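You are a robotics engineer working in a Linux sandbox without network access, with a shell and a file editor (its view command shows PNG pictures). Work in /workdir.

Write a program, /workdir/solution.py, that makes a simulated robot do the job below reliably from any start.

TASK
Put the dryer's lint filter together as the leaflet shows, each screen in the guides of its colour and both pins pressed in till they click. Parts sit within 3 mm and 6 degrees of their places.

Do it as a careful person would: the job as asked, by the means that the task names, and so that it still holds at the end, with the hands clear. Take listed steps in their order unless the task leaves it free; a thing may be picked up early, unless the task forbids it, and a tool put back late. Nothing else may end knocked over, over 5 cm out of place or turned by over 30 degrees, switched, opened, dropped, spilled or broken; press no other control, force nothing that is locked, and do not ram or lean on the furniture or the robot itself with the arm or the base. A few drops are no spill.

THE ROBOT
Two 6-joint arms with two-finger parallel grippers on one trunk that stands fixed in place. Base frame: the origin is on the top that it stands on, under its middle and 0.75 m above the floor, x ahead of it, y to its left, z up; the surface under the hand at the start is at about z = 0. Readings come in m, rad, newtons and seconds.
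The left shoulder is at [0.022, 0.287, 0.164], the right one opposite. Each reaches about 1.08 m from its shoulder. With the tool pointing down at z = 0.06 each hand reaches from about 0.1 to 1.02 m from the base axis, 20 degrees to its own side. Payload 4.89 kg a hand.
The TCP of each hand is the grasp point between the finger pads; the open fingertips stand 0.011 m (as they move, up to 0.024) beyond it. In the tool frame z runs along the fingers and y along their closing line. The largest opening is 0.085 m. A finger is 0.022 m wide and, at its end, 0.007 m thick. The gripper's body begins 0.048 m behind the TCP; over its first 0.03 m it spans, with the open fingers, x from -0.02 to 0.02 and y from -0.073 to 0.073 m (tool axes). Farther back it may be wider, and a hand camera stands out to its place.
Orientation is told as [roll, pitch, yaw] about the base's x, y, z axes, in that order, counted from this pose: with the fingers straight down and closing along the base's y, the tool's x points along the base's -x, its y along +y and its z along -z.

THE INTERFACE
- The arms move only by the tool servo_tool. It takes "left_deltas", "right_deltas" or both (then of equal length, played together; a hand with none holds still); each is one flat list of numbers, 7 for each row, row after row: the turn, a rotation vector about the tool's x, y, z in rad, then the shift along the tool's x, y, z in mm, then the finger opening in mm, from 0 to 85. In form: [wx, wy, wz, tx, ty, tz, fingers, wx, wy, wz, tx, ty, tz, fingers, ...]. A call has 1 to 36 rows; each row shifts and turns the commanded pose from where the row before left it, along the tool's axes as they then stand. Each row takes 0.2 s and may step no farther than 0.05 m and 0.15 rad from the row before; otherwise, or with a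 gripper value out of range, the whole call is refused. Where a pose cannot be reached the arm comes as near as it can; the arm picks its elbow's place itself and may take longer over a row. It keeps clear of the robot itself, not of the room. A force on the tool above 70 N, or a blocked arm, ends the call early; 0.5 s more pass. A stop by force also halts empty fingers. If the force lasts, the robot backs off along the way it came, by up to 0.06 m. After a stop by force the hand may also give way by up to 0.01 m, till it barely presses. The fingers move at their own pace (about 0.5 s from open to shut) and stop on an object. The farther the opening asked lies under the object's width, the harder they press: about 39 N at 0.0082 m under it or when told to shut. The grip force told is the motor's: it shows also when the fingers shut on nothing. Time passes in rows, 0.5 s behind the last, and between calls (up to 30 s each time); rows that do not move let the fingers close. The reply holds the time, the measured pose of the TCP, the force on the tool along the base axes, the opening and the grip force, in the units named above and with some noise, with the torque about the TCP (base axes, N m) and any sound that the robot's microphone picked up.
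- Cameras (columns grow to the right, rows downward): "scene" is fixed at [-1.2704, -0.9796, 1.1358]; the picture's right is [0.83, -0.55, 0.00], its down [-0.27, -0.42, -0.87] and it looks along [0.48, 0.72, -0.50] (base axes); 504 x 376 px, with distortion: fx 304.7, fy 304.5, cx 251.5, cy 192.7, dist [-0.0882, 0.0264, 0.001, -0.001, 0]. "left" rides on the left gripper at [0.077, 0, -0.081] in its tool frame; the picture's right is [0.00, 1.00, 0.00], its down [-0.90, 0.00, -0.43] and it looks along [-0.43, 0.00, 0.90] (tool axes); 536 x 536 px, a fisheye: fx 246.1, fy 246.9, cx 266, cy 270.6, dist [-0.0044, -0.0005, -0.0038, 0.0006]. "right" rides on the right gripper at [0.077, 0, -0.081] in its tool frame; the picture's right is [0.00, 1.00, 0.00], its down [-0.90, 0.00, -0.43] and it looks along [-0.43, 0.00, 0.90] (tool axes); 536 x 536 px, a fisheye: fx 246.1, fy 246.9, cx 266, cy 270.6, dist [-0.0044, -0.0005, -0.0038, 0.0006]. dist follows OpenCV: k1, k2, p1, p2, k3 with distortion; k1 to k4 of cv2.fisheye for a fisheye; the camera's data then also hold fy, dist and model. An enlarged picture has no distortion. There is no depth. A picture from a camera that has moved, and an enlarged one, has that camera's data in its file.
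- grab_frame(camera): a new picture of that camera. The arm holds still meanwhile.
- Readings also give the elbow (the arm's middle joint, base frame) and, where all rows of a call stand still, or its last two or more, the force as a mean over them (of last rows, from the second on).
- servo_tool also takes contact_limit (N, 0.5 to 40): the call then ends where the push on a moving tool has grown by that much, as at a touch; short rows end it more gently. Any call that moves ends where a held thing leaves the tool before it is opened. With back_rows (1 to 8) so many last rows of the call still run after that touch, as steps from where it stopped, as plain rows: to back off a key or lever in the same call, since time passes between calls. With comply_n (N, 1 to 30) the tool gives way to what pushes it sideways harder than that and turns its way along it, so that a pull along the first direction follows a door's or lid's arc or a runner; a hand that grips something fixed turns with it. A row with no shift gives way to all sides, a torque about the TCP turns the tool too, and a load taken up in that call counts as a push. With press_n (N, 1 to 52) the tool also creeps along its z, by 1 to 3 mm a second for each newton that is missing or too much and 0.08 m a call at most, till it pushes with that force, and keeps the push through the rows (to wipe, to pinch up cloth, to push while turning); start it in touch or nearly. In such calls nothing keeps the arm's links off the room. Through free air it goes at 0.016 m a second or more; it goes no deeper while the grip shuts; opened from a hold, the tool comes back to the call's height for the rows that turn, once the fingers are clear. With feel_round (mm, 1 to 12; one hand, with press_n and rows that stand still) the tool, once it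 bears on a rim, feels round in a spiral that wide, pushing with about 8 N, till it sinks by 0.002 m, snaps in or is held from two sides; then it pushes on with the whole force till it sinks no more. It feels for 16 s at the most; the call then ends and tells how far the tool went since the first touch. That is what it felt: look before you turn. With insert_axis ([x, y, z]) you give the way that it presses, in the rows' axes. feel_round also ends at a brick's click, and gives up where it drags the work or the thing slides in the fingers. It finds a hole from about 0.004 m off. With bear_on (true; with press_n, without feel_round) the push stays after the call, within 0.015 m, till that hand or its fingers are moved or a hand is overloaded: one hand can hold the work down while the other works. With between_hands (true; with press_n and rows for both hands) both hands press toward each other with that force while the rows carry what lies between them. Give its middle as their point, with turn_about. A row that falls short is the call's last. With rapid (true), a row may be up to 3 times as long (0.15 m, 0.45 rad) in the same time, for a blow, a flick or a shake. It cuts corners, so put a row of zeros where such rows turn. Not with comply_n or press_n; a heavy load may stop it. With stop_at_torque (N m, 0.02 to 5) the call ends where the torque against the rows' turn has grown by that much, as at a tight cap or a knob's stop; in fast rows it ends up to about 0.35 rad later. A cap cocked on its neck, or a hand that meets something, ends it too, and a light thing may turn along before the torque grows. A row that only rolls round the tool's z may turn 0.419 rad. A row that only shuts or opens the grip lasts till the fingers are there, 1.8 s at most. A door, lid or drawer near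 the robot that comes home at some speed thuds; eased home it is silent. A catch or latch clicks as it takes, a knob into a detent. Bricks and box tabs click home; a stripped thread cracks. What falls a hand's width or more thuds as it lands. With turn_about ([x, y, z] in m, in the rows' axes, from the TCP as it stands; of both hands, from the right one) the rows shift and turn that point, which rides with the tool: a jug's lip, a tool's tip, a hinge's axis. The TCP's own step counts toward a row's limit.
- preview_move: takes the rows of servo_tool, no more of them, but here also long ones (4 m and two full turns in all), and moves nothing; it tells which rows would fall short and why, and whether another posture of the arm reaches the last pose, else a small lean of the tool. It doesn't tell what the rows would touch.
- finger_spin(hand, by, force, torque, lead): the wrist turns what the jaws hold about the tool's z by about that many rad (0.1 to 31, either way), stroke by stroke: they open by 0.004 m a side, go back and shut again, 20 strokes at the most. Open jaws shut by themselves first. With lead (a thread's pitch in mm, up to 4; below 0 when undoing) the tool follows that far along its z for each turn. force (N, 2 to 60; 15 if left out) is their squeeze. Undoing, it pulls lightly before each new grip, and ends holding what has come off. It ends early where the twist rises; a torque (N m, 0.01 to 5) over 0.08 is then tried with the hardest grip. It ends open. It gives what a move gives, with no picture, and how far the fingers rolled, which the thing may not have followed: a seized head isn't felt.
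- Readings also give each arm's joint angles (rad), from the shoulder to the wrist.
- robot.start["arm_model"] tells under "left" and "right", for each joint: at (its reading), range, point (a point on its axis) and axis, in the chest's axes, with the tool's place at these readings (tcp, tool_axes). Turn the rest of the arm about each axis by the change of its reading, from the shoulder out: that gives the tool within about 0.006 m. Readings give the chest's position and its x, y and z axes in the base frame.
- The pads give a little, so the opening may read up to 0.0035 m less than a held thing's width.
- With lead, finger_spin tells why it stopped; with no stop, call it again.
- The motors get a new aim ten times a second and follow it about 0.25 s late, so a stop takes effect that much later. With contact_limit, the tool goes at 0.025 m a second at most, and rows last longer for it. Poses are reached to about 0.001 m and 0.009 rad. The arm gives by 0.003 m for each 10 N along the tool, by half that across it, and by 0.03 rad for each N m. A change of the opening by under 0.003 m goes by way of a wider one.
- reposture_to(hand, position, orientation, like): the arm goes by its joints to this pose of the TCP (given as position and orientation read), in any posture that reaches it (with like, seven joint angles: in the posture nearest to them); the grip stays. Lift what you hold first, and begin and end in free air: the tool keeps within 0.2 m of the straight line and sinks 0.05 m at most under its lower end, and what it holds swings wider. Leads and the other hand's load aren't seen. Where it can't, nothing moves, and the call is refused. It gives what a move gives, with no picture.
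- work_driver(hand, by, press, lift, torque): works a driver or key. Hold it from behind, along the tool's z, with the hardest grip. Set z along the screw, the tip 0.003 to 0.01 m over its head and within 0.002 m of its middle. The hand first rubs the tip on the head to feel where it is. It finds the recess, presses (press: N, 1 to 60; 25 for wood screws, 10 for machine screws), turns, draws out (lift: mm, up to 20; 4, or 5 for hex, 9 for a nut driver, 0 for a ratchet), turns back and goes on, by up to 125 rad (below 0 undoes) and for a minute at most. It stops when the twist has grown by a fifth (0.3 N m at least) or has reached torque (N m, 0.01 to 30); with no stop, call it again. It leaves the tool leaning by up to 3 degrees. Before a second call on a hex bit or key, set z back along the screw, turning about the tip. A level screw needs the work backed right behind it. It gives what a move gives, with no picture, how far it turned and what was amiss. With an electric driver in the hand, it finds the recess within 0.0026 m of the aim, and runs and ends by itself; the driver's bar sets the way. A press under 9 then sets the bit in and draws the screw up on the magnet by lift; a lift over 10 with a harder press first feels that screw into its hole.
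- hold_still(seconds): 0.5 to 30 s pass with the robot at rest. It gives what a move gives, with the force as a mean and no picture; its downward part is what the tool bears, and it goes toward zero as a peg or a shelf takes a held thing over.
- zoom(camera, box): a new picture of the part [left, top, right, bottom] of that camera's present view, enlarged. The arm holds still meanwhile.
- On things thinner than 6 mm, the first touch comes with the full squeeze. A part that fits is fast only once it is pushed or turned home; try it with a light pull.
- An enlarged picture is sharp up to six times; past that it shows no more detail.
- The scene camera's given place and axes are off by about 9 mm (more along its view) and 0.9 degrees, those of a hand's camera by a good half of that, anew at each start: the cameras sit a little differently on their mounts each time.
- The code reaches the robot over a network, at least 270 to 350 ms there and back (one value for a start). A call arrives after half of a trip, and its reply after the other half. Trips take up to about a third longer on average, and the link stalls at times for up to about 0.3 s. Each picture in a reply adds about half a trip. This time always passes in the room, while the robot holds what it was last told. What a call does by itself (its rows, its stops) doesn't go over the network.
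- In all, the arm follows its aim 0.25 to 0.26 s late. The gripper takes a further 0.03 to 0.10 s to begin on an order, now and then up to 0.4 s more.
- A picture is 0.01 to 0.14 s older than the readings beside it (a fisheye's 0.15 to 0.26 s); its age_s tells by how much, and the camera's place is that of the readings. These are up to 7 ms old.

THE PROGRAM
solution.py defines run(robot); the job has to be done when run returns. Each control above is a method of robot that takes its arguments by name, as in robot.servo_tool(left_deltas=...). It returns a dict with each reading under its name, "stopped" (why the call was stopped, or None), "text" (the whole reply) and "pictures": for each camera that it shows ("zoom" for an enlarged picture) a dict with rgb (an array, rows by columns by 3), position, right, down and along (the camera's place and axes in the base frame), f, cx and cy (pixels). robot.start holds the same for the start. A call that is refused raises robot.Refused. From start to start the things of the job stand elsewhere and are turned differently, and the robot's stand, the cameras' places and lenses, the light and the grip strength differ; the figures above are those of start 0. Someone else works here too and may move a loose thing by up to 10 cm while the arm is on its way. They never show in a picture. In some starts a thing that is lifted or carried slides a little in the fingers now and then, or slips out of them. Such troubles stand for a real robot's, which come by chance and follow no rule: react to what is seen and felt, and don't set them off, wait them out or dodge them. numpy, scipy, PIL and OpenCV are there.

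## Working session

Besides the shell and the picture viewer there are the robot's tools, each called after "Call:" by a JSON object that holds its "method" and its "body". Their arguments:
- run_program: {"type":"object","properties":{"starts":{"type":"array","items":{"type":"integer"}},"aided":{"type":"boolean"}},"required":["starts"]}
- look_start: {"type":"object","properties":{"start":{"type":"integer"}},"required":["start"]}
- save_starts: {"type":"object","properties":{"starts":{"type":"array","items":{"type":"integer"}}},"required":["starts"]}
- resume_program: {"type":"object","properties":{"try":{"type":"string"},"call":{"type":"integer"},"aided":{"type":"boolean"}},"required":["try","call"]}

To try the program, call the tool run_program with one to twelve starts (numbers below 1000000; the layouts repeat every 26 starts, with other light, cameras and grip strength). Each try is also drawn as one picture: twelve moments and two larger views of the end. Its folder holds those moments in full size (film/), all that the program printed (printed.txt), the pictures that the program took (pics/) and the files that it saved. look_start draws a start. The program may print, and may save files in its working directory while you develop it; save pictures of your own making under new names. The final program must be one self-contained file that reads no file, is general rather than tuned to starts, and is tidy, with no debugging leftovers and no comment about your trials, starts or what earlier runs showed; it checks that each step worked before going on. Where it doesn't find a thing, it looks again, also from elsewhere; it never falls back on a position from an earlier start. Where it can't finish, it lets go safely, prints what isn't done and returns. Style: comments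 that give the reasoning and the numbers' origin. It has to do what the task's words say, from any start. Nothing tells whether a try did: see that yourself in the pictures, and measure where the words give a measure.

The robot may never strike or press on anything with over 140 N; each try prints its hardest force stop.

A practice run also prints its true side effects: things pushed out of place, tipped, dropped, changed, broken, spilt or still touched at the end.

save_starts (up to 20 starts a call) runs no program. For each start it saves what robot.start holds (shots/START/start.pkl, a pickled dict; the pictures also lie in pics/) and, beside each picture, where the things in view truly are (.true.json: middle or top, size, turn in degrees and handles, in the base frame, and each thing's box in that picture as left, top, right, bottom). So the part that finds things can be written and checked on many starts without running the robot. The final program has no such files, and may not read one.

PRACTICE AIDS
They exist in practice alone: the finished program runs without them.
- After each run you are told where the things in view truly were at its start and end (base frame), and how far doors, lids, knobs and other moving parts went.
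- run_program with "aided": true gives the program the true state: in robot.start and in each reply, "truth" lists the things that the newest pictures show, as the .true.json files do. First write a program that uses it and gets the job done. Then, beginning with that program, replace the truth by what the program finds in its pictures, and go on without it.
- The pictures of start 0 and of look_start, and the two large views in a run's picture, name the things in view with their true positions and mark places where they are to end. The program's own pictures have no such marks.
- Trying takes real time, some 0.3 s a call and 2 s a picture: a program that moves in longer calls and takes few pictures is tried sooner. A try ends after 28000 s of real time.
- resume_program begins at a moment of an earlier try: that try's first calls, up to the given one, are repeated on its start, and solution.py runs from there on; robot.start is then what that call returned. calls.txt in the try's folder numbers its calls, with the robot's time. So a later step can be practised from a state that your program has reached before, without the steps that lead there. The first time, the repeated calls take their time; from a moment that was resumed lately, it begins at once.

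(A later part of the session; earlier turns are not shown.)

```bash
cd /workdir && cat src/c_view.py
```

```text
# ---------------------------------------------------------------- pictures

# Added to brightness before contrasts are taken, so that the grain of dark places isn't an edge.
DARK = 12


class View:
    """One picture with the camera's pose. mount is the correction of the camera's told pose."""

    def __init__(self, picture, mount, opening=None):
        self.picture, self.mount = picture, mount
        self.rgb = np.asarray(picture["rgb"], np.float32)
        axes = np.array([picture["right"], picture["down"], picture["along"]], float).T
        self.told = pose(picture["position"], turn(turn_of(axes)))
        self.tool = self.told @ inv(CAMERA)
        self.fingers = None if opening is None else gripper(round(opening, 3))
        self.focal = np.array([picture["f"], picture.get("fy", picture["f"])], float)
        self.centre = np.array([picture["cx"], picture["cy"]], float)
        self.fisheye = picture.get("model") == "fisheye"
        self._layers, self._nearest, self._fields = {}, {}, {}

    @property
    def camera(self):
        return self.told @ self.mount

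    @property
    def eye(self):
        return self.camera[:3, 3]

    def project(self, points):
        local = carry(inv(self.camera), points)
        if not self.fisheye:
            return local[..., :2] / np.maximum(local[..., 2:], 1e-4) * self.focal + self.centre
        off_axis = np.linalg.norm(local[..., :2], axis=-1, keepdims=True) + 1e-12
        angle = np.arctan2(off_axis, local[..., 2:])
        angle = angle * np.polyval(np.r_[self.picture["dist"][::-1], 1], np.minimum(angle, 1.5) ** 2)
        return local[..., :2] / off_axis * angle * self.focal + self.centre

    def ray(self, pixels):
        plane = (np.asarray(pixels, float) - self.centre) / self.focal
        if self.fisheye:
            bent = np.linalg.norm(plane, axis=-1, keepdims=True) + 1e-12
            plane = plane / bent * np.tan(bent / np.polyval(np.r_[self.picture["dist"][::-1], 1], bent ** 2))
        return unit(np.concatenate([plane, np.ones_like(plane[..., :1])], -1)) @ self.camera[:3, :3].T

    def on_level(self, pixel, z):
        ray = self.ray(pixel)
        return self.eye + ray * (z - self.eye[2]) / min(ray[2], -1e-3)

    def in_frame(self, pixels, border=4):
        size = np.array(self.rgb.shape[1::-1])
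        inside = np.all((pixels > border) & (pixels < size - 1 - border), axis=-1)
        if self.fisheye:
            inside &= np.linalg.norm(pixels - size / 2, axis=-1) < size[0] / 2 - border
        return inside

    def shows(self, points, others=()):
        """Which points are in the frame and hidden neither by the fingers nor by (shape, pose) in others."""
        seen = self.in_frame(self.project(points))
        if self.fingers is not None:
            others = [*others, (self.fingers, self.tool)]
        for shape, frame in others:
            back = inv(frame)
            seen &= ~shape.hides(carry(back, points), carry(back, self.eye), 0.8 * MM)
        return seen

    def layer(self, colour=None):
        """The picture with its grain smoothed, or each pixel's likeness to a colour."""
        if colour not in self._layers:
            smooth = cv2.GaussianBlur(self.rgb, (0, 0), 0.8)
            if colour == "black":
                smooth = -np.log(smooth[..., :2].mean(2) + DARK)
            elif colour:
                smooth = likeness(smooth, colour)
            self._layers[colour] = smooth
        return self._layers[colour]

    def way_to(self, colour, points):
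        """For each point, the shortest step that puts it on the colour in this picture."""
        if colour not in self._nearest:
            self._nearest[colour] = ndimage.distance_transform_edt(self.layer(colour) < 0.4, return_indices=True)
        distance, source = self._nearest[colour]
        pixels = np.clip(np.rint(self.project(points)), 0, len(distance) - 1).astype(int)
        at = pixels[..., 1], pixels[..., 0]
        ray, sight = self.ray(np.stack([source[1][at], source[0][at]], -1)), points - self.eye
        return (ray * np.sum(ray * sight, -1, keepdims=True) - sight) * (distance[at] > 0)[..., None]

    def support(self, points, directions, blur):
        """From -1 to 1 for each point: whether the picture has an edge there that runs along its direction."""
        if blur not in self._fields:
            self._fields[blur] = edge_field(cv2.GaussianBlur(self.layer(), (0, 0), blur), 0.2 * blur)
        pixels = self.project(points)
        tangent = unit(self.project(points + directions * MM) - pixels)
        columns, rows = np.moveaxis(np.clip(np.rint(pixels), 0, len(self.rgb) - 1).astype(int), -1, 0)
        return (self._fields[blur][rows, columns] * (tangent @ [-1j, -1]) ** 2).real * self.in_frame(pixels)

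    def sample(self, layer, pixels):
        flat = np.clip(pixels, -1e4, 1e4).astype(np.float32)
        return cv2.remap(layer, flat[..., 0], flat[..., 1], cv2.INTER_LINEAR, borderMode=cv2.BORDER_REPLICATE)


def likeness(rgb, colour):
    """0 to 1 for each pixel: how well its hue and saturation fit the colour."""
    # The counter is grey, so the pale pixels tell the camera's colour cast.
    some = rgb[::6, ::6].reshape(-1, 3)
    pale = some[(some.min(1) > 0.68 * some.max(1)) & (some.min(1) > 35) & (some.max(1) < 240)]
    if len(pale) > 100:
        rgb = rgb / np.median(pale / pale.mean(1, keepdims=True), axis=0)
    hue, saturation, value = cv2.split(cv2.cvtColor(rgb.astype(np.float32), cv2.COLOR_RGB2HSV))
    middle, spread, least = COLOURS[colour]
    off = np.abs((hue - middle + 180) % 360 - 180)
    return (np.clip((spread - off) / 6 + 0.5, 0, 1) * np.clip((saturation - least) / 0.25 + 0.5, 0, 1)
            * np.clip((saturation * value - 4) / 6, 0, 1))


# ---------------------------------------------------------------- fitting shapes to pictures

# Slack for refine: a thing known to stand level at its height, and one that may lie anyhow.
LEVEL = (0.01, 0.01, 1e-6, 1e-5, 1e-5, 0.1)
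LOOSE = (0.01, 0.01, 0.01, 0.15, 0.15, 0.15)
# Till the camera is calibrated, a level thing may seem to hover or lean a little.
NEARLY_LEVEL = (0.01, 0.01, 0.002, 0.01, 0.01, 0.1)


def match_edges(view, shape, frame, reach, others=()):
    """Look for each visible edge point of the shape within reach (m) across its edge.

    Gives the points, the directions searched, the offsets found (m), their weights (0: no edge
    there) and the size of a pixel at each point (m).
    """
    eye = carry(inv(frame), view.eye)
    points, across, _ = shape.outline(eye)
    # A coloured edge needs another colour behind it, so its line of sight is tested further on too.
    tested = eye + 2 * (points + across * 0.5 * MM - eye) if shape.colour else points
    # The solids are shrunk by the edges' rounding so that an edge doesn't hide itself.
    free = ~shape.hides(tested, eye, -0.3 * shape.edges[:, 9].max() - 0.25 * MM)
    points, across = carry(frame, points[free]), across[free] @ frame[:3, :3].T
    seen = view.shows(points, others)
    points, across = points[seen], across[seen]
    if len(points) == 0:
        return points, across, np.zeros(0), np.zeros(0), np.zeros(0)
    along = np.cross(across, unit(view.eye - points))
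    pixels = view.project(points)
    tangent = unit(view.project(points + along * 1e-4) - pixels)
    step = (view.project(points + across * 1e-4) - pixels) / 1e-4
    step -= tangent * np.sum(step * tangent, 1, keepdims=True)
    grain = 1 / np.linalg.norm(step, axis=1)
    span = np.clip(reach / grain, 2.0, 60.0)
    offsets = np.arange(-np.ceil(span.max()) - 3, np.ceil(span.max()) + 3.1, 0.5)
    line = pixels[:, None] + unit(step)[:, None] * offsets[:, None]

    def profile(colour):
        return sum(view.sample(view.layer(colour), line + k * tangent[:, None]) for k in (-1.5, 0, 1.5)) / 3

    shade = profile(None)
    shade /= shade.mean(1, keepdims=True) + DARK
    slope = np.sqrt(np.mean((shade[:, 3:-7] - shade[:, 7:-3]) ** 2, axis=2)) / 2
    if shape.colour:
        # Of a coloured part only those steps count across which its colour fades outward.
        tint = profile(shape.colour)
        slope *= np.clip(3 * (tint[:, :-10] - tint[:, 10:]) - 0.2, 0, 1)
    offsets = offsets[5:-5]
    middle = slope[:, 1:-1]
    peaks = (middle >= slope[:, :-2]) & (middle > slope[:, 2:]) & (np.abs(offsets[1:-1]) <= span[:, None])
    faint = 0.012 if shape.colour is None else 0.025
    merit = peaks * middle / (middle + 4 * faint) * np.exp(-(offsets[1:-1] / span[:, None]) ** 2)
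    best = merit.argmax(1) + 1
    before, top, after = (slope[np.arange(len(best)), best + k] for k in (-1, 0, 1))
    found = offsets[best] + 0.25 * np.clip((after - before) / (2 * top - before - after + 1e-9), -1, 1)
    weight = np.where(merit.max(1) > 0, np.clip(top / faint - 1, 0, 1), 0)
    return points, across, found * grain, weight, grain


def edge_equations(match, centre, reach):
    """Weighted linear equations for a step of the shape about centre, and which points already agree."""
    points, across, offset, weight, grain = match
    noise = np.hypot(0.5 * grain, 0.15 * MM)
    trust = np.sqrt(weight / (1 + (offset / np.maximum(0.5 * reach, 1.5 * noise)) ** 2)) / noise
    rows = np.c_[across, np.cross(points - centre, across)] * trust[:, None]
    return rows, offset * trust, (weight > 0.3) & (np.abs(offset) < 3 * noise)


def refine(views, shape, frame, slack, reaches=(3, 2, 1.2, 0.8, 0.8), others=(), pivot=None):
    """Fit the shape's pose to the views. Gives it with the share of edge points that agree.

    slack is how far the pose may be expected to change: 3 shifts (m) along and 3 turns (rad) about
    the axes of pivot, or else the base's axes through the shape. reaches (mm) is the search width
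    of each round.
    """
    pivot = pose(frame[:3, 3]) if pivot is None else pivot
    # Neighbouring edge points err together, so the prior counts as much as 16 of them.
    stiff = 4 / np.asarray(slack, float)
    start, change, agree = inv(pivot) @ frame, np.eye(4), np.zeros(1)
    for reach in np.array(reaches) * MM:
        parts = [edge_equations(match_edges(view, shape, frame, reach, others), (pivot @ change)[:3, 3], reach)
                 for view in views]
        rows, sides, agree = (np.concatenate(column) for column in zip(*parts))
        if len(agree) < 12:
            return frame, 0.0
        rows = np.vstack([rows @ np.kron(np.eye(2), pivot[:3, :3]), np.diag(stiff)])
        change = nudged(change, np.linalg.lstsq(rows, np.r_[sides, stiff * gap(change, np.eye(4))], rcond=None)[0])
        frame = pivot @ change @ start
    return frame, float(agree.mean())


def track(view, shape, frame, slack, others):
    """Like refine, from several starts: the housing's many parallel edges can each pass for their neighbour."""
    fits = [refine([view], shape, frame, slack, (1.2, 0.8, 0.6, 0.6), others)]
    fits += [refine([view], shape, frame @ pose([x * MM, y * MM, 0]), slack, (4, 2.5, 1.5, 1, 0.6, 0.6), others)
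             for x, y in ((0, 0), (3, 3), (-3, 3), (3, -3), (-3, -3))]
    return max(fits, key=lambda fit: fit[1])


def edge_field(rgb, faint):
    """Each pixel's edge as a complex number: up to 1 in size, at twice the angle of its slope.

    With the angle doubled, light-dark and dark-light agree, and clutter sums to nothing.
    """
    shade = np.log(rgb + DARK)
    slope = cv2.Sobel(shade, cv2.CV_32F, 1, 0) + 1j * cv2.Sobel(shade, cv2.CV_32F, 0, 1)
    return np.mean(slope ** 2, 2) / (np.mean(np.abs(slope) ** 2, 2) + faint ** 2)


def distinct(frames, distance, count):
    """The first count frames that lie at least distance from those before them."""
    kept = []
    for frame in frames:
        if len(kept) < count and all(apart(frame, other) > distance for other in kept):
            kept.append(frame)
    return kept


def sweep(view, shape, z, top, centre, radius, cell=2 * MM, count=4):
    """Likeliest level poses (origin at height z) of a shape, by the edges on its level top (own frame)."""
    size = np.linalg.norm(shape.corners[:, :2], axis=1).max()
    half, kernel = int((radius + size) / cell) + 2, int(size / cell) + 2
    steps = np.arange(-half, half + 1) * cell
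    grid = np.stack([*np.meshgrid(centre[0] + steps, centre[1] + steps), np.full((len(steps),) * 2, z + top)], -1)
    pixels = view.project(grid)
    blur = 0.4 * cell * view.focal[0] / max(view.eye[2] - z - top, 0.05)
    field = edge_field(view.sample(cv2.GaussianBlur(view.layer(), (0, 0), blur), pixels), 0.25)
    field *= view.in_frame(pixels)
    field = np.dstack([field.real, field.imag]).astype(np.float32)
    point, first, second, _ = np.split(shape.edges, [3, 6, 9], axis=1)
    level = (np.abs(point[:, 2] - top) < 1.5 * MM) & ((first + second)[:, 2] > 0.5)
    places, normals = point[level] @ [1, 1j, 0] / cell, (first + second)[level] @ [1, 1j, 0]
    found = []
    for yaw in np.radians(np.arange(0, 180, 2.0)):
        spin = np.exp(1j * yaw)
        at, heading = places * spin + kernel * (1 + 1j), (normals * spin) ** 2
        pattern = np.zeros((2 * kernel + 1, 2 * kernel + 1, 2), np.float32)
        np.add.at(pattern, (np.rint(at.imag).astype(int), np.rint(at.real).astype(int)),
                  np.c_[heading.real, heading.imag])
        score = cv2.matchTemplate(field, pattern, cv2.TM_CCORR) / len(places)
        for _ in range(2):
            _, best, _, (column, row) = cv2.minMaxLoc(score)
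            found.append((best, pose(grid[row + kernel, column + kernel] - EZ * top, turn(EZ * yaw))))
            cv2.circle(score, (column, row), int(0.03 / cell), -1, -1)
    return distinct([frame for _, frame in sorted(found, key=lambda item: -item[0])], 0.02, count)


def tumble(views, shape, frame, tries=1500):
    """The pose near frame, at any slant, whose edges the views support best: a random search that narrows."""
    random = np.random.default_rng(0)
    eye = carry(inv(frame), np.mean([view.eye for view in views], axis=0))
    points, across, _ = shape.outline(eye)
    some = random.permutation(len(points))[:48]
    points, directions = points[some], unit(np.cross(across, eye - points))[some]
    places, turns = frame[None, :3, 3], frame[None, :3, :3]
    for spread in np.geomspace(1, 0.04, 12):
        parents = random.integers(len(places), size=tries)
        places = places[parents] + random.normal(0, 0.03 * spread, (tries, 3))
        turns = turn(random.normal(0, 0.3 * spread, (tries, 3))) @ turns[parents]
        axes = turns.transpose(0, 2, 1)
        support = sum(view.support(places[:, None] + points @ axes, directions @ axes, round(0.7 + 3 * spread))
                      for view in views)
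        best = np.argsort(-support.sum(1))[:30]
        places, turns = places[best], turns[best]
    return pose(places[0], turns[0])


def find_leaflet(views, centre):
    """The pose of the leaflet, which faces the robot from behind centre, by a coarse and a fine search; or None."""
    ends = np.pad(np.array(LEAFLET_LINES) * MM, ((0, 0), (0, 0), (1, 0)))
    points = np.concatenate([np.linspace(*line, 7) for line in ends])
    directions = np.repeat(unit(ends[:, 1] - ends[:, 0]), 7, axis=0)
    best, found = 0, pose(centre + 0.22 * EX, LEAFLET_LEAN)
    for span, step, swing in ((0.26, 0.007, 0.15), (0.008, 0.002, 0.03)):
        steps = np.arange(-span, span + MM, step)
        places = found[:3, 3] + np.array(list(itertools.product(steps, steps, [0])))
        for rotation in turn(EZ * np.linspace(-swing, swing, 7)[:, None]) @ found[:3, :3]:
            support = np.mean([view.support(places[:, None] + points @ rotation.T, directions @ rotation.T, 1)
                               for view in views], axis=(0, 2))
            if support.max() > best:
                best, found = support.max(), pose(places[support.argmax()], rotation)
    dbg("leaflet", found, best)  # DBG
    # The leaflet scores about 0.5, clutter about 0.1.
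    return found if best > 0.3 else None


def coloured_places(views, colour, centre, radius):
    """Clouds of points low over the counter that have the colour in two views or more, the surest first.

    Each comes with the three views that show it best.
    """
    steps = np.arange(-radius, radius, 0.005)
    grid = np.stack(np.meshgrid(centre[0] + steps, centre[1] + steps, np.arange(0.003, 0.09, 0.008)), -1)
    marks = []
    for view in views:
        pixels = view.project(grid.reshape(len(steps), -1, 3))
        marks.append(((view.sample(view.layer(colour), pixels) > 0.3) & view.in_frame(pixels)).reshape(grid.shape[:3]))
    votes = np.sum(marks, axis=0)
    labels, count = ndimage.label(ndimage.binary_dilation(votes >= 2, np.ones((2, 2, 3))))
    clouds = [(labels == label) & (votes >= 2) for label in range(1, count + 1)]
    clouds.sort(key=lambda cloud: -np.sum(4.0 ** np.minimum(votes[cloud], 3)))
    for cloud in clouds[:1 + len(views)]:
        if cloud.sum() > 15:
            support = [-np.sum(4.0 ** votes[cloud & mark]) for mark in marks]
            yield grid[cloud], [views[k] for k in np.argsort(support)[:3]]


def settle(views, shape, cloud, others, tries=192):
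    """Rough poses at which a shape lies on its colour in all views, but not on a twin of it in others.

    Many tries start in the cloud, on any face and at any heading. In each round the points of a try
    that fall beside the colour pull it toward the nearest pixel that has it. Half of the tries must
    rest flat on the counter or a board. The best try of each kind is given.
    """
    random = np.random.default_rng(0)
    point, first, second, rounding = np.split(shape.edges[random.permutation(len(shape.edges))[:48]], [3, 6, 9], 1)
    marks = point - 0.4 * rounding * (first + second)
    places = cloud[random.integers(len(cloud), size=tries)]
    turns = (turn(EZ * random.uniform(0, 2 * np.pi, (tries, 1)))
             @ Rotation.create_group("O").as_matrix()[np.arange(tries) % 24])
    resting = np.arange(tries) < tries // 2
    kinds = np.abs(turns[:, 2]).argmax(1) + 3 * resting
    for reach in np.geomspace(0.03, 0.002, 16):
        arms = marks @ turns.transpose(0, 2, 1)
        lowest = arms[..., 2].min(1)
        places[:, 2] = np.clip(places[:, 2] + lowest, 0, np.where(resting, BOARD, 1)) - lowest
        damping = np.tile(np.r_[1, 1, 1, [np.mean(marks ** 2)] * 3] * 0.5, (tries, 1))
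        damping[resting | (reach > 0.015), 3:5] = 1e3
        matrix, sides, misfit = damping[:, None] * np.eye(6), np.zeros((tries, 6, 1)), np.zeros(tries)
        for view in views:
            pull = view.way_to(shape.colour, places[:, None] + arms)
            size = np.linalg.norm(pull, axis=-1, keepdims=True)
            rows = np.concatenate([unit(pull), np.cross(arms, unit(pull))], -1)
            trust = 1 / (1 + (size / reach) ** 2)
            matrix += rows.transpose(0, 2, 1) @ (rows * trust)
            sides += rows.transpose(0, 2, 1) @ (size * trust)
            misfit -= trust.mean((1, 2))
        step = np.linalg.solve(matrix, sides)[..., 0]
        places, turns = places + step[:, :3], turn(step[:, 3:]) @ turns
    cores = (places[:, None] + 0.5 * arms).reshape(-1, 3)
    for twin in (frame for other, frame in others if other is shape):
        misfit += 10 * (shape.distance(carry(inv(twin), cores)).reshape(tries, -1).min(1) < 0)
    return [pose(places[k], turns[k]) for k in (np.argmin(misfit + 100 * (kinds != kind)) for kind in range(6))]


def best_fit(views, shape, guesses, others=()):
    """The guess that fits the views best once refined, and its merit: the share of edges that agree."""
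    found = [(None, 0.0)]
    for guess in guesses:
        frame, agree = refine(views, shape, guess, LOOSE, (8, 6, 4, 3, 2, 1.2, 0.8, 0.8), others)
        # Of poses that fit alike, one that rests on a face, on the counter or a board, is the likelier.
        tilt = np.arccos(min(1, np.abs(frame[2, :3]).max()))
        raised = np.clip(carry(frame, shape.corners)[:, 2].min() / BOARD - 1.3, 0, 1)
        found.append((frame, agree - 0.15 * tilt - 0.1 * raised))
    return max(found, key=lambda fit: fit[1])


# ---------------------------------------------------------------- the hand camera's mount

def rough_mount(view):
    """The camera's shift on its mount, by trying all within 16 mm (thrice the told error) on the pads."""
    points, across, _ = PADS.outline(CAMERA[:3, 3])
    points, across = carry(view.tool, points), across @ view.tool[:3, :3].T
    steps = np.arange(-16, 16.1, 0.8) * MM
    shifts = np.array(list(itertools.product(steps, steps, steps[::2])))
    along = unit(np.cross(across, view.eye - points))
    support = [view.support(points - (some @ view.told[:3, :3].T)[:, None], along, 2).sum(1)
               for some in np.array_split(shifts, 12)]
    return pose(shifts[np.argmax(np.concatenate(support))])


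def fit_mount(mount, pad_views, housing_views):
    """Correct mount, which the views share, in place. housing_views pairs each view with a rough pose.

    The pads fix the camera's place on the hand, and the housing, standing level on the counter, its
    slant. The housing's place is left free in each view, since it may be moved between them.
    """
    frames = [view.tool for view in pad_views] + [frame for _, frame in housing_views]
    views = pad_views + [view for view, _ in housing_views]
    stiff = 4 / np.array([0.006] * 3 + [0.01] * 3)
    for reach in (3, 3, 2, 2, 1.5, 1.5, 1.2, 1, 1, 0.8, 0.8, 0.8):
        system = [np.c_[np.diag(stiff), stiff * gap(mount, np.eye(4))]]
        for k, view in enumerate(views):
            shape, width = (PADS, 0.5 * reach * MM) if view in pad_views else (HOUSING, reach * MM)
            if shape is HOUSING:
                frames[k] = refine([view], shape, frames[k], LEVEL, [reach])[0]
            rows, sides, _ = edge_equations(match_edges(view, shape, frames[k], width), view.eye, width)
            block = np.c_[-rows @ np.kron(np.eye(2), view.told[:3, :3]), sides]
            if shape is HOUSING:
                free = rows[:, [0, 1, 5]]
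                block -= free @ np.linalg.lstsq(free, block, rcond=None)[0]
            system.append(block)
        system = np.vstack(system)
        mount[:] = nudged(mount, np.linalg.lstsq(system[:, :6], system[:, 6], rcond=None)[0])
```

```bash
cd /workdir && cat src/d_arm.py
```

```text
# ---------------------------------------------------------------- an arm

class Trouble(Exception):
    """A step didn't work out; the caller looks again and tries anew."""


class Arm:
    """Kinematics of one arm and its moves, given as poses of the tool in the base frame."""

    def __init__(self, robot, side):
        self.robot, self.side, self.reply = robot, side, robot.start
        self.asked = MAX_OPENING
        self.heard = ""
        self.tool = self.measured()
        model = robot.start["arm_model"][side]
        chest = pose(robot.start["chest position"], np.array(robot.start["chest axes"]).T)
        self.at, self.range = np.array(model["at"]), np.array(model["range"])
        self.points = carry(chest, np.array(model["point"]))
        self.axes = unit(np.array(model["axis"]) @ chest[:3, :3].T)
        self.home = chest @ pose(model["tcp"], turn(turn_of(np.array(model["tool_axes"]).T)))
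        self.base = self.points[0] * [1, 1, 0]
        # The arms mirror each other: the first joint turns the right one to the left, and the reverse.
        self.mirror = np.sign(self.axes[0, 2])
        steps = np.diff(self.points[[1, 3, 4]], axis=0)
        self.upper, self.fore = np.linalg.norm(np.cross(steps, self.axes[1]), axis=1)
        self.offset = (self.points[5] - self.points[0]) @ self.axes[1]
        self.wrist = (self.points[6] - self.points[4]) @ self.axes[5] * -self.mirror
        self.length = (self.home[:3, 3] - self.points[5]) @ self.home[:3, 2]

    def read(self, name):
        return np.array(self.reply[f"{self.side}_{name}"])

    def measured(self):
        return pose(self.read("position"), Rotation.from_euler("xyz", self.read("orientation")).as_matrix() @ DOWN)

    @property
    def opening(self):
        return float(self.read("opening"))

    def forward(self, joints):
        frame = np.eye(4)
        for point, axis, angle in zip(self.points, self.axes, joints - self.at):
            rotation = turn(axis * angle)
            frame = frame @ pose(point - rotation @ point, rotation)
        return frame @ self.home

    def solve(self, frame):
        """Joints for a tool pose (elbow up, wrist outward) with the places of the arm's outer joints, or None."""
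        along = frame[:3, 2]
        hand = frame[:3, 3] - self.length * along
        out = hand - self.points[0]
        radius = np.hypot(out[0], out[1])
        if radius < 1.15 * abs(self.offset):
            return None
        heading = np.arctan2(out[1], out[0]) - np.arcsin(self.offset / radius)
        ahead, across = turn(EZ * heading)[:, :2].T
        link = unit(np.cross(along, across))
        wrist = hand - self.wrist * link
        far, high = (wrist - self.points[0]) @ ahead, wrist[2] - self.points[1, 2]
        bend = (far ** 2 + high ** 2 - self.upper ** 2 - self.fore ** 2) / (2 * self.upper * self.fore)
        # Near a straight elbow or a wrist in line with it, small moves need fast joints.
        if abs(bend) > 0.975 or abs(along @ across) > 0.9:
            return None
        elbow = np.arccos(bend)
        shoulder = np.arctan2(far, high) - np.arctan2(self.fore * np.sin(elbow), self.upper + self.fore * bend)
        joints = np.array([self.mirror * wrap(heading), shoulder, 0, elbow,
                           shoulder + elbow + np.arctan2(link[2], link @ ahead),
                           np.arccos(self.mirror * along @ across),
                           -self.mirror * np.arctan2(-link @ frame[:3, 1], -link @ frame[:3, 0])])
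        margin = np.minimum(0.1, np.ptp(self.range, axis=1) / 2)
        if np.any(joints < self.range[:, 0] + margin) or np.any(joints > self.range[:, 1] - margin):
            return None
        return joints, np.array([hand, wrist, wrist - 1.1 * self.offset * across])

    def route(self, goal, lift, centre, lane):
        """Poses to goal: up, across and down, with the last joint in its range.

        lift raises a pose to a safe height. The hand turns about centre (tool frame), so that a load
        sweeps as little as it can. It travels and turns in the lane, a level box given by two corners.
        """
        ends = [lift(self.tool), lift(goal)]
        solved = [self.solve(frame) for frame in ends]
        if solved[1] is None:
            return None
        first = self.read("joint angles") if solved[0] is None else solved[0][0]
        last = solved[1][0]
        hand = -self.length * EZ
        nearest = min(0.25, *(np.linalg.norm((carry(frame, hand) - self.base)[:2]) for frame in ends))

        def off_foot(frame):
            out = (carry(frame, hand) - self.base) * [1, 1, 0]
            return lift(shifted(frame, out * max(0, nearest / np.linalg.norm(out) - 1)))

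        def in_lane(frame):
            place = carry(frame, centre)[:2]
            return shifted(frame, np.r_[np.clip(place, *lane) - place, 0])

        turns = list(map(in_lane, ends))
        places = [carry(frame, centre) for frame in turns]
        count = int(max(apart(*turns) / 0.15, np.abs(last - first).max() / 0.5)) + 1
        between = []
        for share in np.arange(1, count) / count:
            rotation = self.forward(first + share * (last - first))[:3, :3]
            between.append(pose(places[0] + share * (places[1] - places[0]) - rotation @ centre, rotation))
        return [ends[0], *map(off_foot, [turns[0], *between, turns[1]]), ends[1], goal]

    def _rows(self, poses, step, twist):
        rows, frame = [], self.tool
        for goal in poses:
            shift, spin = goal[:3, 3] - frame[:3, 3], turn_of(inv(frame) @ goal)
            count = int(np.ceil(max(np.linalg.norm(shift) / step, np.linalg.norm(spin) / twist) - 1e-6))
            for k in range(count):
                axes = frame[:3, :3] @ turn(spin * k / count)
                rows.append([*spin / count, *axes.T @ shift / count / MM, self.asked / MM])
            frame = goal
        return rows

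    def _deltas(self, rows):
        return {f"{self.side}_deltas": [float(value) for row in rows for value in row]}

    def _servo(self, rows, **options):
        for first in range(0, len(rows), MAX_ROWS):
            self.reply = self.robot.servo_tool(**self._deltas(rows[first:first + MAX_ROWS]), **options)
            self.heard += self.reply["text"]
            dbg_reply(self)  # DBG
            if self.reply["stopped"]:
                break
        # Each move starts from the reading, and so makes up for what the last one was off.
        self.tool = self.measured()
        return self.reply["stopped"]

    def reaches(self, poses):
        """Whether the arm can follow these poses from where it is, by the robot's own check."""
        if poses is None or any(self.solve(frame) is None for frame in poses[1:]):
            return False
        # The check skips what lies within a row, so the rows are as short as one call allows.
        for step in (0.03, 0.05, 0.08, 0.13, 0.3):
            rows = self._rows(poses, step, 5 * step)
            if len(rows) <= MAX_ROWS:
                break
        try:
            return not rows or "fall short" not in self.robot.preview_move(**self._deltas(rows[:MAX_ROWS]))["text"]
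        except self.robot.Refused:
            return False

    def move(self, poses, step=0.035, twist=0.14, rest=1, **options):
        """Follow the poses at step metres and twist radians a row. Gives why it was stopped, or None."""
        rows, still = self._rows(poses, step, twist), [0] * 6 + [self.asked / MM]
        return self._servo(rows + [still] * (rest if rows else max(rest, 1)), **options)

    def feel(self, poses, step, force=TOUCH):
        """Go from pose to pose, with a new reading at each, till something is touched. True if it is."""
        return any(self.move([goal], step, contact_limit=force) for goal in poses)

    def shift(self, by, step=0.01, **options):
        return self.move([shifted(self.tool, by)], step, **options)

    def grip(self, opening, pace=1.0):
        """Ask for an opening, at pace metres a row."""
        count = max(1, int(np.ceil(abs(opening - self.asked) / pace)))
        ramp = np.linspace(self.asked, opening, count + 1)[1:]
        self.asked = opening
        return self._servo([[0] * 6 + [width / MM] for width in [*ramp, opening]])

    def park(self):
        """Swing round to behind the robot, by the side that the hand is on.

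        The hand starts in free air, but furniture may stand close in front of it and hang above.
        So the arm first turns away as it is. Then it draws itself up, which keeps its links off
        the counter: soon on the way past the trunk, and little by little on the way round outside.
        """
        joints, swing = self.read("joint angles"), np.eye(7)[0]
        inward = abs(self.tool[1, 3]) < abs(self.base[1])
        heading = turn(EZ * self.mirror * joints[0]) @ EX
        if heading @ (self.tool[:3, 3] - self.base) > 0:
            lean, bend, early, behind = -0.05, 0.65 if joints[5] > 0 else 0.85, 0.35, 2.2 if inward else -2.7
        else:
            # The arm reaches backward over its own shoulder, and can't leave that posture on the way.
            lean, bend, early, behind = -0.5, 0.35, 0.0, joints[0] + (3.2 if inward else -1.7)
        upright = np.array([0, lean, 0, bend, joints[4] + lean + bend - joints[1] - joints[3], *joints[5:]])
        stations = [joints, joints + swing * (early if inward else -early), upright + swing * behind]
        if inward:
            stations.insert(2, upright + swing * (joints[0] + early + 0.6))
        path = [step for pair in zip(stations, stations[1:]) for step in np.linspace(*pair, 11)[1:]]
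        return self.move([self.forward(step) for step in path], step=0.045)
```

```bash
cd /workdir && cat src/e_scene.py
```

```text
# ---------------------------------------------------------------- knowing where things are

# The lane for long moves and turns lies this far ahead and is twice this wide. A load sweeps 0.16 m
# round, and there clears the trunk as well as what stands behind and beside the parts.
LANE, LANE_SIDE = 0.25, 0.18
# The map of free room has 5 mm cells and spans 1.5 m each way from the trunk.
CELL, CELLS = 0.005, 600


def cells(points):
    return np.clip(np.rint(points[:, :2] / CELL) + CELLS // 2, 0, CELLS - 1).astype(np.int32)


class Scene:
    """What stands where, as the working hand's camera has seen it, and safe travel over it."""

    def __init__(self, robot, arm):
        self.robot, self.arm = robot, arm
        self.mount = np.eye(4)
        self.parts = parts_list()
        self.housing = self.leaflet = None
        self.boards = {}
        self.surveys = 0
        # For each cell, how far it lies from room that is known to be free of furniture.
        self.unknown = np.full((CELLS, CELLS), CELL)
        # Places that a part stood on at first, and that therefore are flat enough to lay another on.
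        self.spots = []
        self.held, self.in_hand = None, None

    # ---- the model

    def shell(self):
        """The housing as it shows from outside: with the seal and the cover once that is on."""
        return CLOSED if any(part.shape is COVER and part.placed for part in self.parts) else HOUSING

    def things(self, but=None):
        """(shape, pose) of all that is known to stand on the counter, but for one part or the shell."""
        shell = self.shell()
        known = [(part.shape, part.frame) for part in self.parts
                 if part.frame is not None and part not in (but, self.held)
                 and not (shell is CLOSED and part.placed and part.shape is not PIN)]
        return known + ([] if self.housing is None or but is shell else [(shell, self.housing)])

    def fixtures(self):
        """What else is in the way. The boards count 1.5 mm lower, since the fingers may feel down to them."""
        known = [(TRUNK, np.eye(4)), *((shape, at_height(frame, -1.5 * MM)) for shape, frame in self.boards.items())]
        return known + ([] if self.leaflet is None else [(LEAFLET, self.leaflet)])

    def middle(self):
        """How far to the left the work lies, by the best mark that is known."""
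        start = pose(self.robot.start[f"{self.arm.side}_position"])
        return next(frame[1, 3] for frame in (self.leaflet, self.housing, start) if frame is not None)

    def load(self, tool):
        return [(self.held.shape, tool @ self.in_hand)] if self.held else []

    def seat(self, part):
        return self.housing @ part.seat

    def move_housing(self, frame):
        for part in self.parts:
            if part.placed:
                part.frame = frame @ inv(self.housing) @ part.frame
        self.housing = frame

    def clearance(self, points, but=None):
        """The least distance from the points to anything known; 40 mm at most."""
        nearest = 0.04
        for shape, frame in self.things(but) + self.fixtures():
            local = (points - frame[:3, 3]) @ frame[:3, :3]
            near = np.all(np.abs(local) < shape.extent + nearest, axis=1)
            if near.any():
                nearest = min(nearest, shape.distance(local[near]).min())
        return nearest

    def mark_free(self):
        """No furniture stands among the parts, the leaflet and the robot, whose shoulder sweeps 0.2 m round."""
        sweeps = [self.arm.base + 0.2 * turn(EZ * angle) @ EX for angle in np.radians(range(0, 360, 30))]
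        marks = np.vstack([*sweeps, -0.3 * EX, *(frame[:3, 3] for _, frame in self.things()),
                           *(carry(frame, shape.corners) for shape, frame in self.fixtures())])
        outline = cv2.convexHull(cells(np.vstack([marks, marks * EY])))
        unknown = cv2.fillConvexPoly((self.unknown > 0).astype(np.uint8), outline, 0)
        self.unknown = ndimage.distance_transform_edt(unknown) * CELL

    def risk(self, points):
        """A cost for standing out of the free room. It rises steeply past 50 mm, the least that a hand needs."""
        columns, rows = cells(points).T
        return (self.unknown[rows, columns].max() / 0.05) ** 3

    # ---- travel

    def lift(self, tool):
        """The pose raised till hand and load pass 18 mm over everything; screens stand 70 mm high."""
        points = [carry(tool, gripper(0.0).corners), carry(tool, gripper(MAX_OPENING).corners), carry(tool, BULK)]
        points += [carry(frame, shape.corners) for shape, frame in self.load(tool)]
        top = max([0.07] + [carry(frame, shape.corners)[:, 2].max() for shape, frame in self.things()])
        return shifted(tool, EZ * max(0, top + 0.018 - np.vstack(points)[:, 2].min()))

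    def route(self, goal):
        """A safe way to the goal that the arm can follow, or None."""
        centre = self.in_hand[:3, 3] if self.held else np.zeros(3)
        # A hand that leans back toward the trunk may need a lane further out; a short move needs none.
        lanes = [((near, self.middle() - LANE_SIDE), (far, self.middle() + LANE_SIDE))
                 for near, far in ((LANE - 0.07, LANE), (LANE, LANE), (LANE + 0.08, LANE + 0.08))]
        if apart(self.lift(self.arm.tool), self.lift(goal)) < 0.13 and askew(self.arm.tool, goal) < 0.6:
            lanes.insert(0, (-np.inf, np.inf))
        for lane in lanes:
            route = self.arm.route(goal, self.lift, centre, lane)
            if self.arm.reaches(route):
                return route
        return None

    def travel(self, *goals):
        """Go to the first of the goals that can be reached."""
        route = next(filter(None, map(self.route, goals)), None)
        if route is None:
            raise Trouble("the hand can't get there")
        stopped = self.arm.move(route, rest=2)
        if stopped or apart(self.arm.tool, route[-1]) > 0.01:
            raise Trouble(f"the hand didn't arrive ({stopped})")

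    def upright(self, x, y=0.0, z=0.0, across=True):
        """The two upright poses of the hand at a place of the housing, the safer and nearer one first.

        The camera stands out across the housing, or else along it.
        """
        tools = [self.housing @ pose([x, y, z], turn(EZ * (yaw + across * np.pi / 2)) @ DOWN) for yaw in (0, np.pi)]
        return sorted(tools, key=lambda tool: askew(self.arm.tool, tool) + self.risk(carry(tool, BULK)))

    # ---- pictures

    def _view(self, picture):
        view = View(picture, self.mount, self.arm.opening)
        self.arm.tool = view.tool
        dbg_view(view)  # DBG
        return view

    def overview(self):
        return self._view(self.robot.grab_frame(camera=self.arm.side)["pictures"][self.arm.side])

    def close_up(self, points, margin=0.012):
        """An enlarged picture that holds the points, with margin (m) round them."""
        lens = View(self.robot.start["pictures"][self.arm.side], np.eye(4))
        local = carry(inv(self.arm.tool @ CAMERA @ self.mount), points)
        depth = np.maximum(local[:, 2:], 0.02)
        plane = np.clip(np.vstack([(local[:, :2] + side) / depth for side in (-margin, margin)]), -1.6, 1.6)
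        middle, half = (plane.min(0) + plane.max(0)) / 2, np.ptp(plane, axis=0).max() / 2
        # The enlarged picture spans the box's corners, which the fisheye draws in more than its sides.
        low, high, far = middle - half, middle + half, np.abs(middle) + half
        sides = [[low[0], far[1], 1], [far[0], low[1], 1], [high[0], far[1], 1], [far[0], high[1], 1]]
        pixels = lens.project(carry(lens.camera, np.array(sides)))[range(4), [0, 1, 0, 1]]
        first = np.clip(pixels[:2], 0, len(lens.rgb) - 41)
        box = [*first, *np.clip(pixels[2:], first + 40, len(lens.rgb) - 1)]
        return self._view(self.robot.zoom(camera=self.arm.side, box=[float(x) for x in box])["pictures"]["zoom"])

    # ---- finding

    def stations(self, round_number):
        """Places to look from, 0.3 m up in the middle of the reach."""
        pattern = [[(0.34, 0.0, 0.0), (0.36, -0.15, 0.0), (0.27, 0.19, 0.0)],
                   [(0.36, 0.17, 0.6), (0.22, 0.0, -0.6), (0.32, -0.17, -0.6)],
                   [(0.28, -0.2, 0.6), (0.4, 0.0, 0.0), (0.22, 0.2, -0.6)]][round_number % 3]
        return [pose([x, self.middle() + y, 0.3], turn(EZ * yaw) @ DOWN) for x, y, yaw in pattern]

    def look_round(self, round_number):
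        for station in self.stations(round_number):
            with contextlib.suppress(Trouble):
                self.travel(station)
                yield self.overview()

    def headed(self, view, frame):
        """The housing's pose turned so that its orange guides are at -x; as before if they don't show."""
        tops = np.array([[x + side, y, 52] for x in (-60, 60) for side in (-4.6, 4.6) for y in (-37, 37)]) * MM
        pixels = view.project(carry(frame, tops))[None]
        tint = (view.sample(view.layer("purple"), pixels) - view.sample(view.layer("orange"), pixels))[0]
        vote = tint @ np.sign(tops[:, 0]) + (0 if self.housing is None else 0.5 * frame[:3, 0] @ self.housing[:3, 0])
        if abs(vote) < 0.2:
            raise Trouble("the colours of the guides don't show")
        return frame if vote > 0 else frame @ pose(rotation=turn(EZ * np.pi))

    def find_housing(self):
        """Search for the housing from above. The first time it also serves to calibrate the camera."""
        shape = self.shell()
        for round_number in range(2):
            for view in self.look_round(round_number):
                others = self.load(view.tool)
                fits = [refine([view], shape, guess, LEVEL, (6, 4, 3, 2), others)
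                        for guess in sweep(view, shape, 0, 0.075 if shape is CLOSED else 0.052, view.eye, 0.3)]
                frame = max(fits, key=lambda fit: fit[1])[0]
                view = self.close_up(carry(frame, shape.corners))
                frame, agree = track(view, shape, frame, NEARLY_LEVEL, others)
                dbg("find_housing", frame, agree)  # DBG
                if agree > 0.65:
                    frame = self.headed(view, at_height(levelled(frame), 0))
                    if self.housing is not None:
                        return self.move_housing(frame)
                    if self.calibrate(frame):
                        return None
        raise Trouble("the housing wasn't found")

    def calibrate(self, frame):
        """Fit the camera's mount to the pads and to the housing, seen from near by with the hand turned.

        False if the housing was moved away meanwhile.
        """
        pads, housings = [], []
        for yaw in (-0.8, 0.8):
            self.travel(*(pose(frame[:3, 3] + [x, 0, 0.15], turn(EZ * yaw) @ DOWN) for x in (0.02, 0.08)))
            view = self.close_up(carry(frame, HOUSING.corners))
            frame, agree = track(view, HOUSING, frame, NEARLY_LEVEL, [])
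            if agree < 0.65:
                return False
            frame = at_height(levelled(frame), 0)
            housings.append((view, frame))
            pads.append(self.pad_view())
        fit_mount(self.mount, pads, housings)
        self.housing = track(view, HOUSING, frame, LEVEL, [])[0]
        dbg("mount", self.mount, [track(view, HOUSING, frame, LEVEL, []) for view, frame in housings])  # DBG
        return True

    def pad_view(self):
        return View(self.close_up(carry(self.arm.tool, PADS.edges[:, :3]), 0.011).picture, self.mount)

    def follow_housing(self, view):
        """Update the housing's pose from a close view. False if it isn't there any more."""
        shape = self.shell()
        found, agree = track(view, shape, self.housing, LEVEL, self.things(shape) + self.load(view.tool))
        dbg("follow", gap(self.housing, found)[[0, 1, 5]] * 1e3, agree)  # DBG
        if agree > 0.65:
            self.move_housing(found)
        return agree > 0.65

    def find_boards(self, views, loose):
        """Each board is looked for where it was, and under each part that it holds at first."""
        for shape, homes in HOMES.items():
            guesses = [at_height(levelled(part.frame), 0) @ pose(rotation=turn(EZ * yaw)) @ pose(np.array(home) * -MM)
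                       for part in loose if part.frame is not None for home in homes.get(part.name.split()[-1], ())
                       for yaw in (-np.pi / 2, np.pi / 2)]
            guesses = [pose(guess[:3, 3], turn(EZ * np.arctan2(guess[1, 0], guess[0, 0]))) for guess in guesses]
            fits = [refine(views, shape, guess, LEVEL, (6, 4, 3, 2), self.things())
                    for guess in guesses + ([self.boards[shape]] if shape in self.boards else [])]
            frame, agree = max(fits, key=lambda fit: fit[1], default=(None, 0))
            dbg("board", frame, sorted(fit[1] for fit in fits)[:-4:-1])  # DBG
            if agree > 0.65:
                self.boards[shape] = frame

    def sightings(self, part, views):
        """Lists of fits of a part to views from afar; each further list takes longer to make."""
        shape, others = part.shape, self.things(part)
        centre, radius = self.housing[:3, 3], 0.5
        if shape.colour in COLOURS:
            yield [best_fit(some, shape, settle(some, shape, cloud, others), others)
                   for cloud, some in coloured_places(views, shape.colour, centre, radius)]
            return
        # Seal and cover lie level on their board, unless they were dropped or moved.
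        z, top = (0.023, 0.003) if shape is SEAL else (BOARD, 0.029)
        views, found = views[-3:], []
        for view in views:
            found.append(sweep(view, shape, z, top, centre, radius))
            yield [best_fit(views, shape, [guess], others) for guess in found[-1]]
        for guess in distinct(itertools.chain(*zip(*found)), 0.03, 6):
            yield [best_fit(views, shape, [tumble(views, shape, guess)], others)]

    def find(self, part, views):
        """The likeliest pose of a part, or None."""
        # Real parts score 0.6 and more, toys and guides less than 0.4. Without a hue to go by, more of
        # the wrong edges agree: up to 0.5 for the seal, and 0.7 for the cover, which itself scores 0.9.
        least = {SEAL: 0.55, COVER: 0.74}.get(part.shape, 0.45)
        for fits in self.sightings(part, views):
            fits = [(frame, merit) for frame, merit in fits if merit > least and not self.mistaken(part, frame)]
            if fits:
                dbg("survey", part.name, sorted(fits, key=lambda fit: -fit[1])[:3])  # DBG
                return rested(part.shape, max(fits, key=lambda fit: fit[1])[0])
        dbg("survey", part.name, [])  # DBG
        return None

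    def mistaken(self, part, frame):
        """Whether a fit has only caught something that looks alike: a twin, another oblong, or a drawing."""
        core = carry(frame, 0.5 * part.shape.edges[:, :3])
        for shape, other in self.things(part) + self.fixtures():
            if shape in (part.shape, LEAFLET) and shape.distance(carry(inv(other), core)).min() < -MM:
                return True
            if shape in (HOUSING, SEAL) and part.shape is COVER and apart(frame, other) < 0.06 and frame[2, 3] < 0.035:
                return True
        # Nothing that a part could rest on is higher than the cover's 75 mm.
        return carry(frame, part.shape.corners)[:, 2].min() > 0.08

    def survey(self):
        """Look over the whole counter, from more and more places till all loose parts are found."""
        loose, views = [part for part in self.parts if not part.placed], []
        for part in loose:
            part.frame = None
        for _ in range(3):
            views += self.look_round(self.surveys)
            self.surveys += 1
            if len(views) < 2:
                continue
            if self.leaflet is None:
                self.leaflet = find_leaflet(views[-3:], self.housing[:3, 3])
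            for part in loose:
                if part.frame is None:
                    part.frame = self.find(part, views)
            if all(part.frame is not None for part in loose):
                break
        # Of two alike the one nearer to the housing goes first, as it may stand in the other's way.
        for first, second in zip(loose, loose[1:]):
            if first.shape is second.shape and second.frame is not None and (
                    first.frame is None or apart(second.frame, self.housing) < apart(first.frame, self.housing)):
                first.frame, second.frame = second.frame, first.frame
        if views:
            self.find_boards(views[-3:], loose)
        self.mark_free()
        self.spots = self.spots or [np.r_[part.frame[:2, 3], BOARD * (part.shape is COVER)] for part in loose
                                    if part.shape in (FOAM, COVER, PIN) and part.frame is not None]

    def begin(self):
        # The hand may start behind the top of the leaflet, which stands 0.27 m high.
        self.arm.move([at_height(self.arm.tool, 0.36)], 0.02)
        self.travel(*self.stations(0))
        self.mount[:] = rough_mount(self.pad_view())
        self.find_housing()


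def levelled(frame):
    """The frame with its most upright axis set plumb."""
    axis = np.abs(frame[2, :3]).argmax()
    up = frame[:3, axis] * np.sign(frame[2, axis])
    return nudged(frame, np.r_[0, 0, 0, unit(np.cross(up, EZ)) * np.arccos(min(1, up[2]))])


def rested(shape, frame):
    """A fitted pose, levelled if its tilt is mere noise. A pin on its 8 mm tip can't lean at all."""
    tilt = np.linalg.norm(gap(frame, levelled(frame))[3:])
    if tilt < np.radians(30 if shape is PIN and abs(frame[2, 2]) > 0.8 else 2.5):
        frame = levelled(frame)
    if shape is PIN and abs(frame[2, 2]) < 0.8:
        across = unit(np.cross(frame[:3, 2], EZ))
        frame = pose(frame[:3, 3], np.c_[np.cross(across, frame[:3, 2]), across, frame[:3, 2]])
    return frame
```

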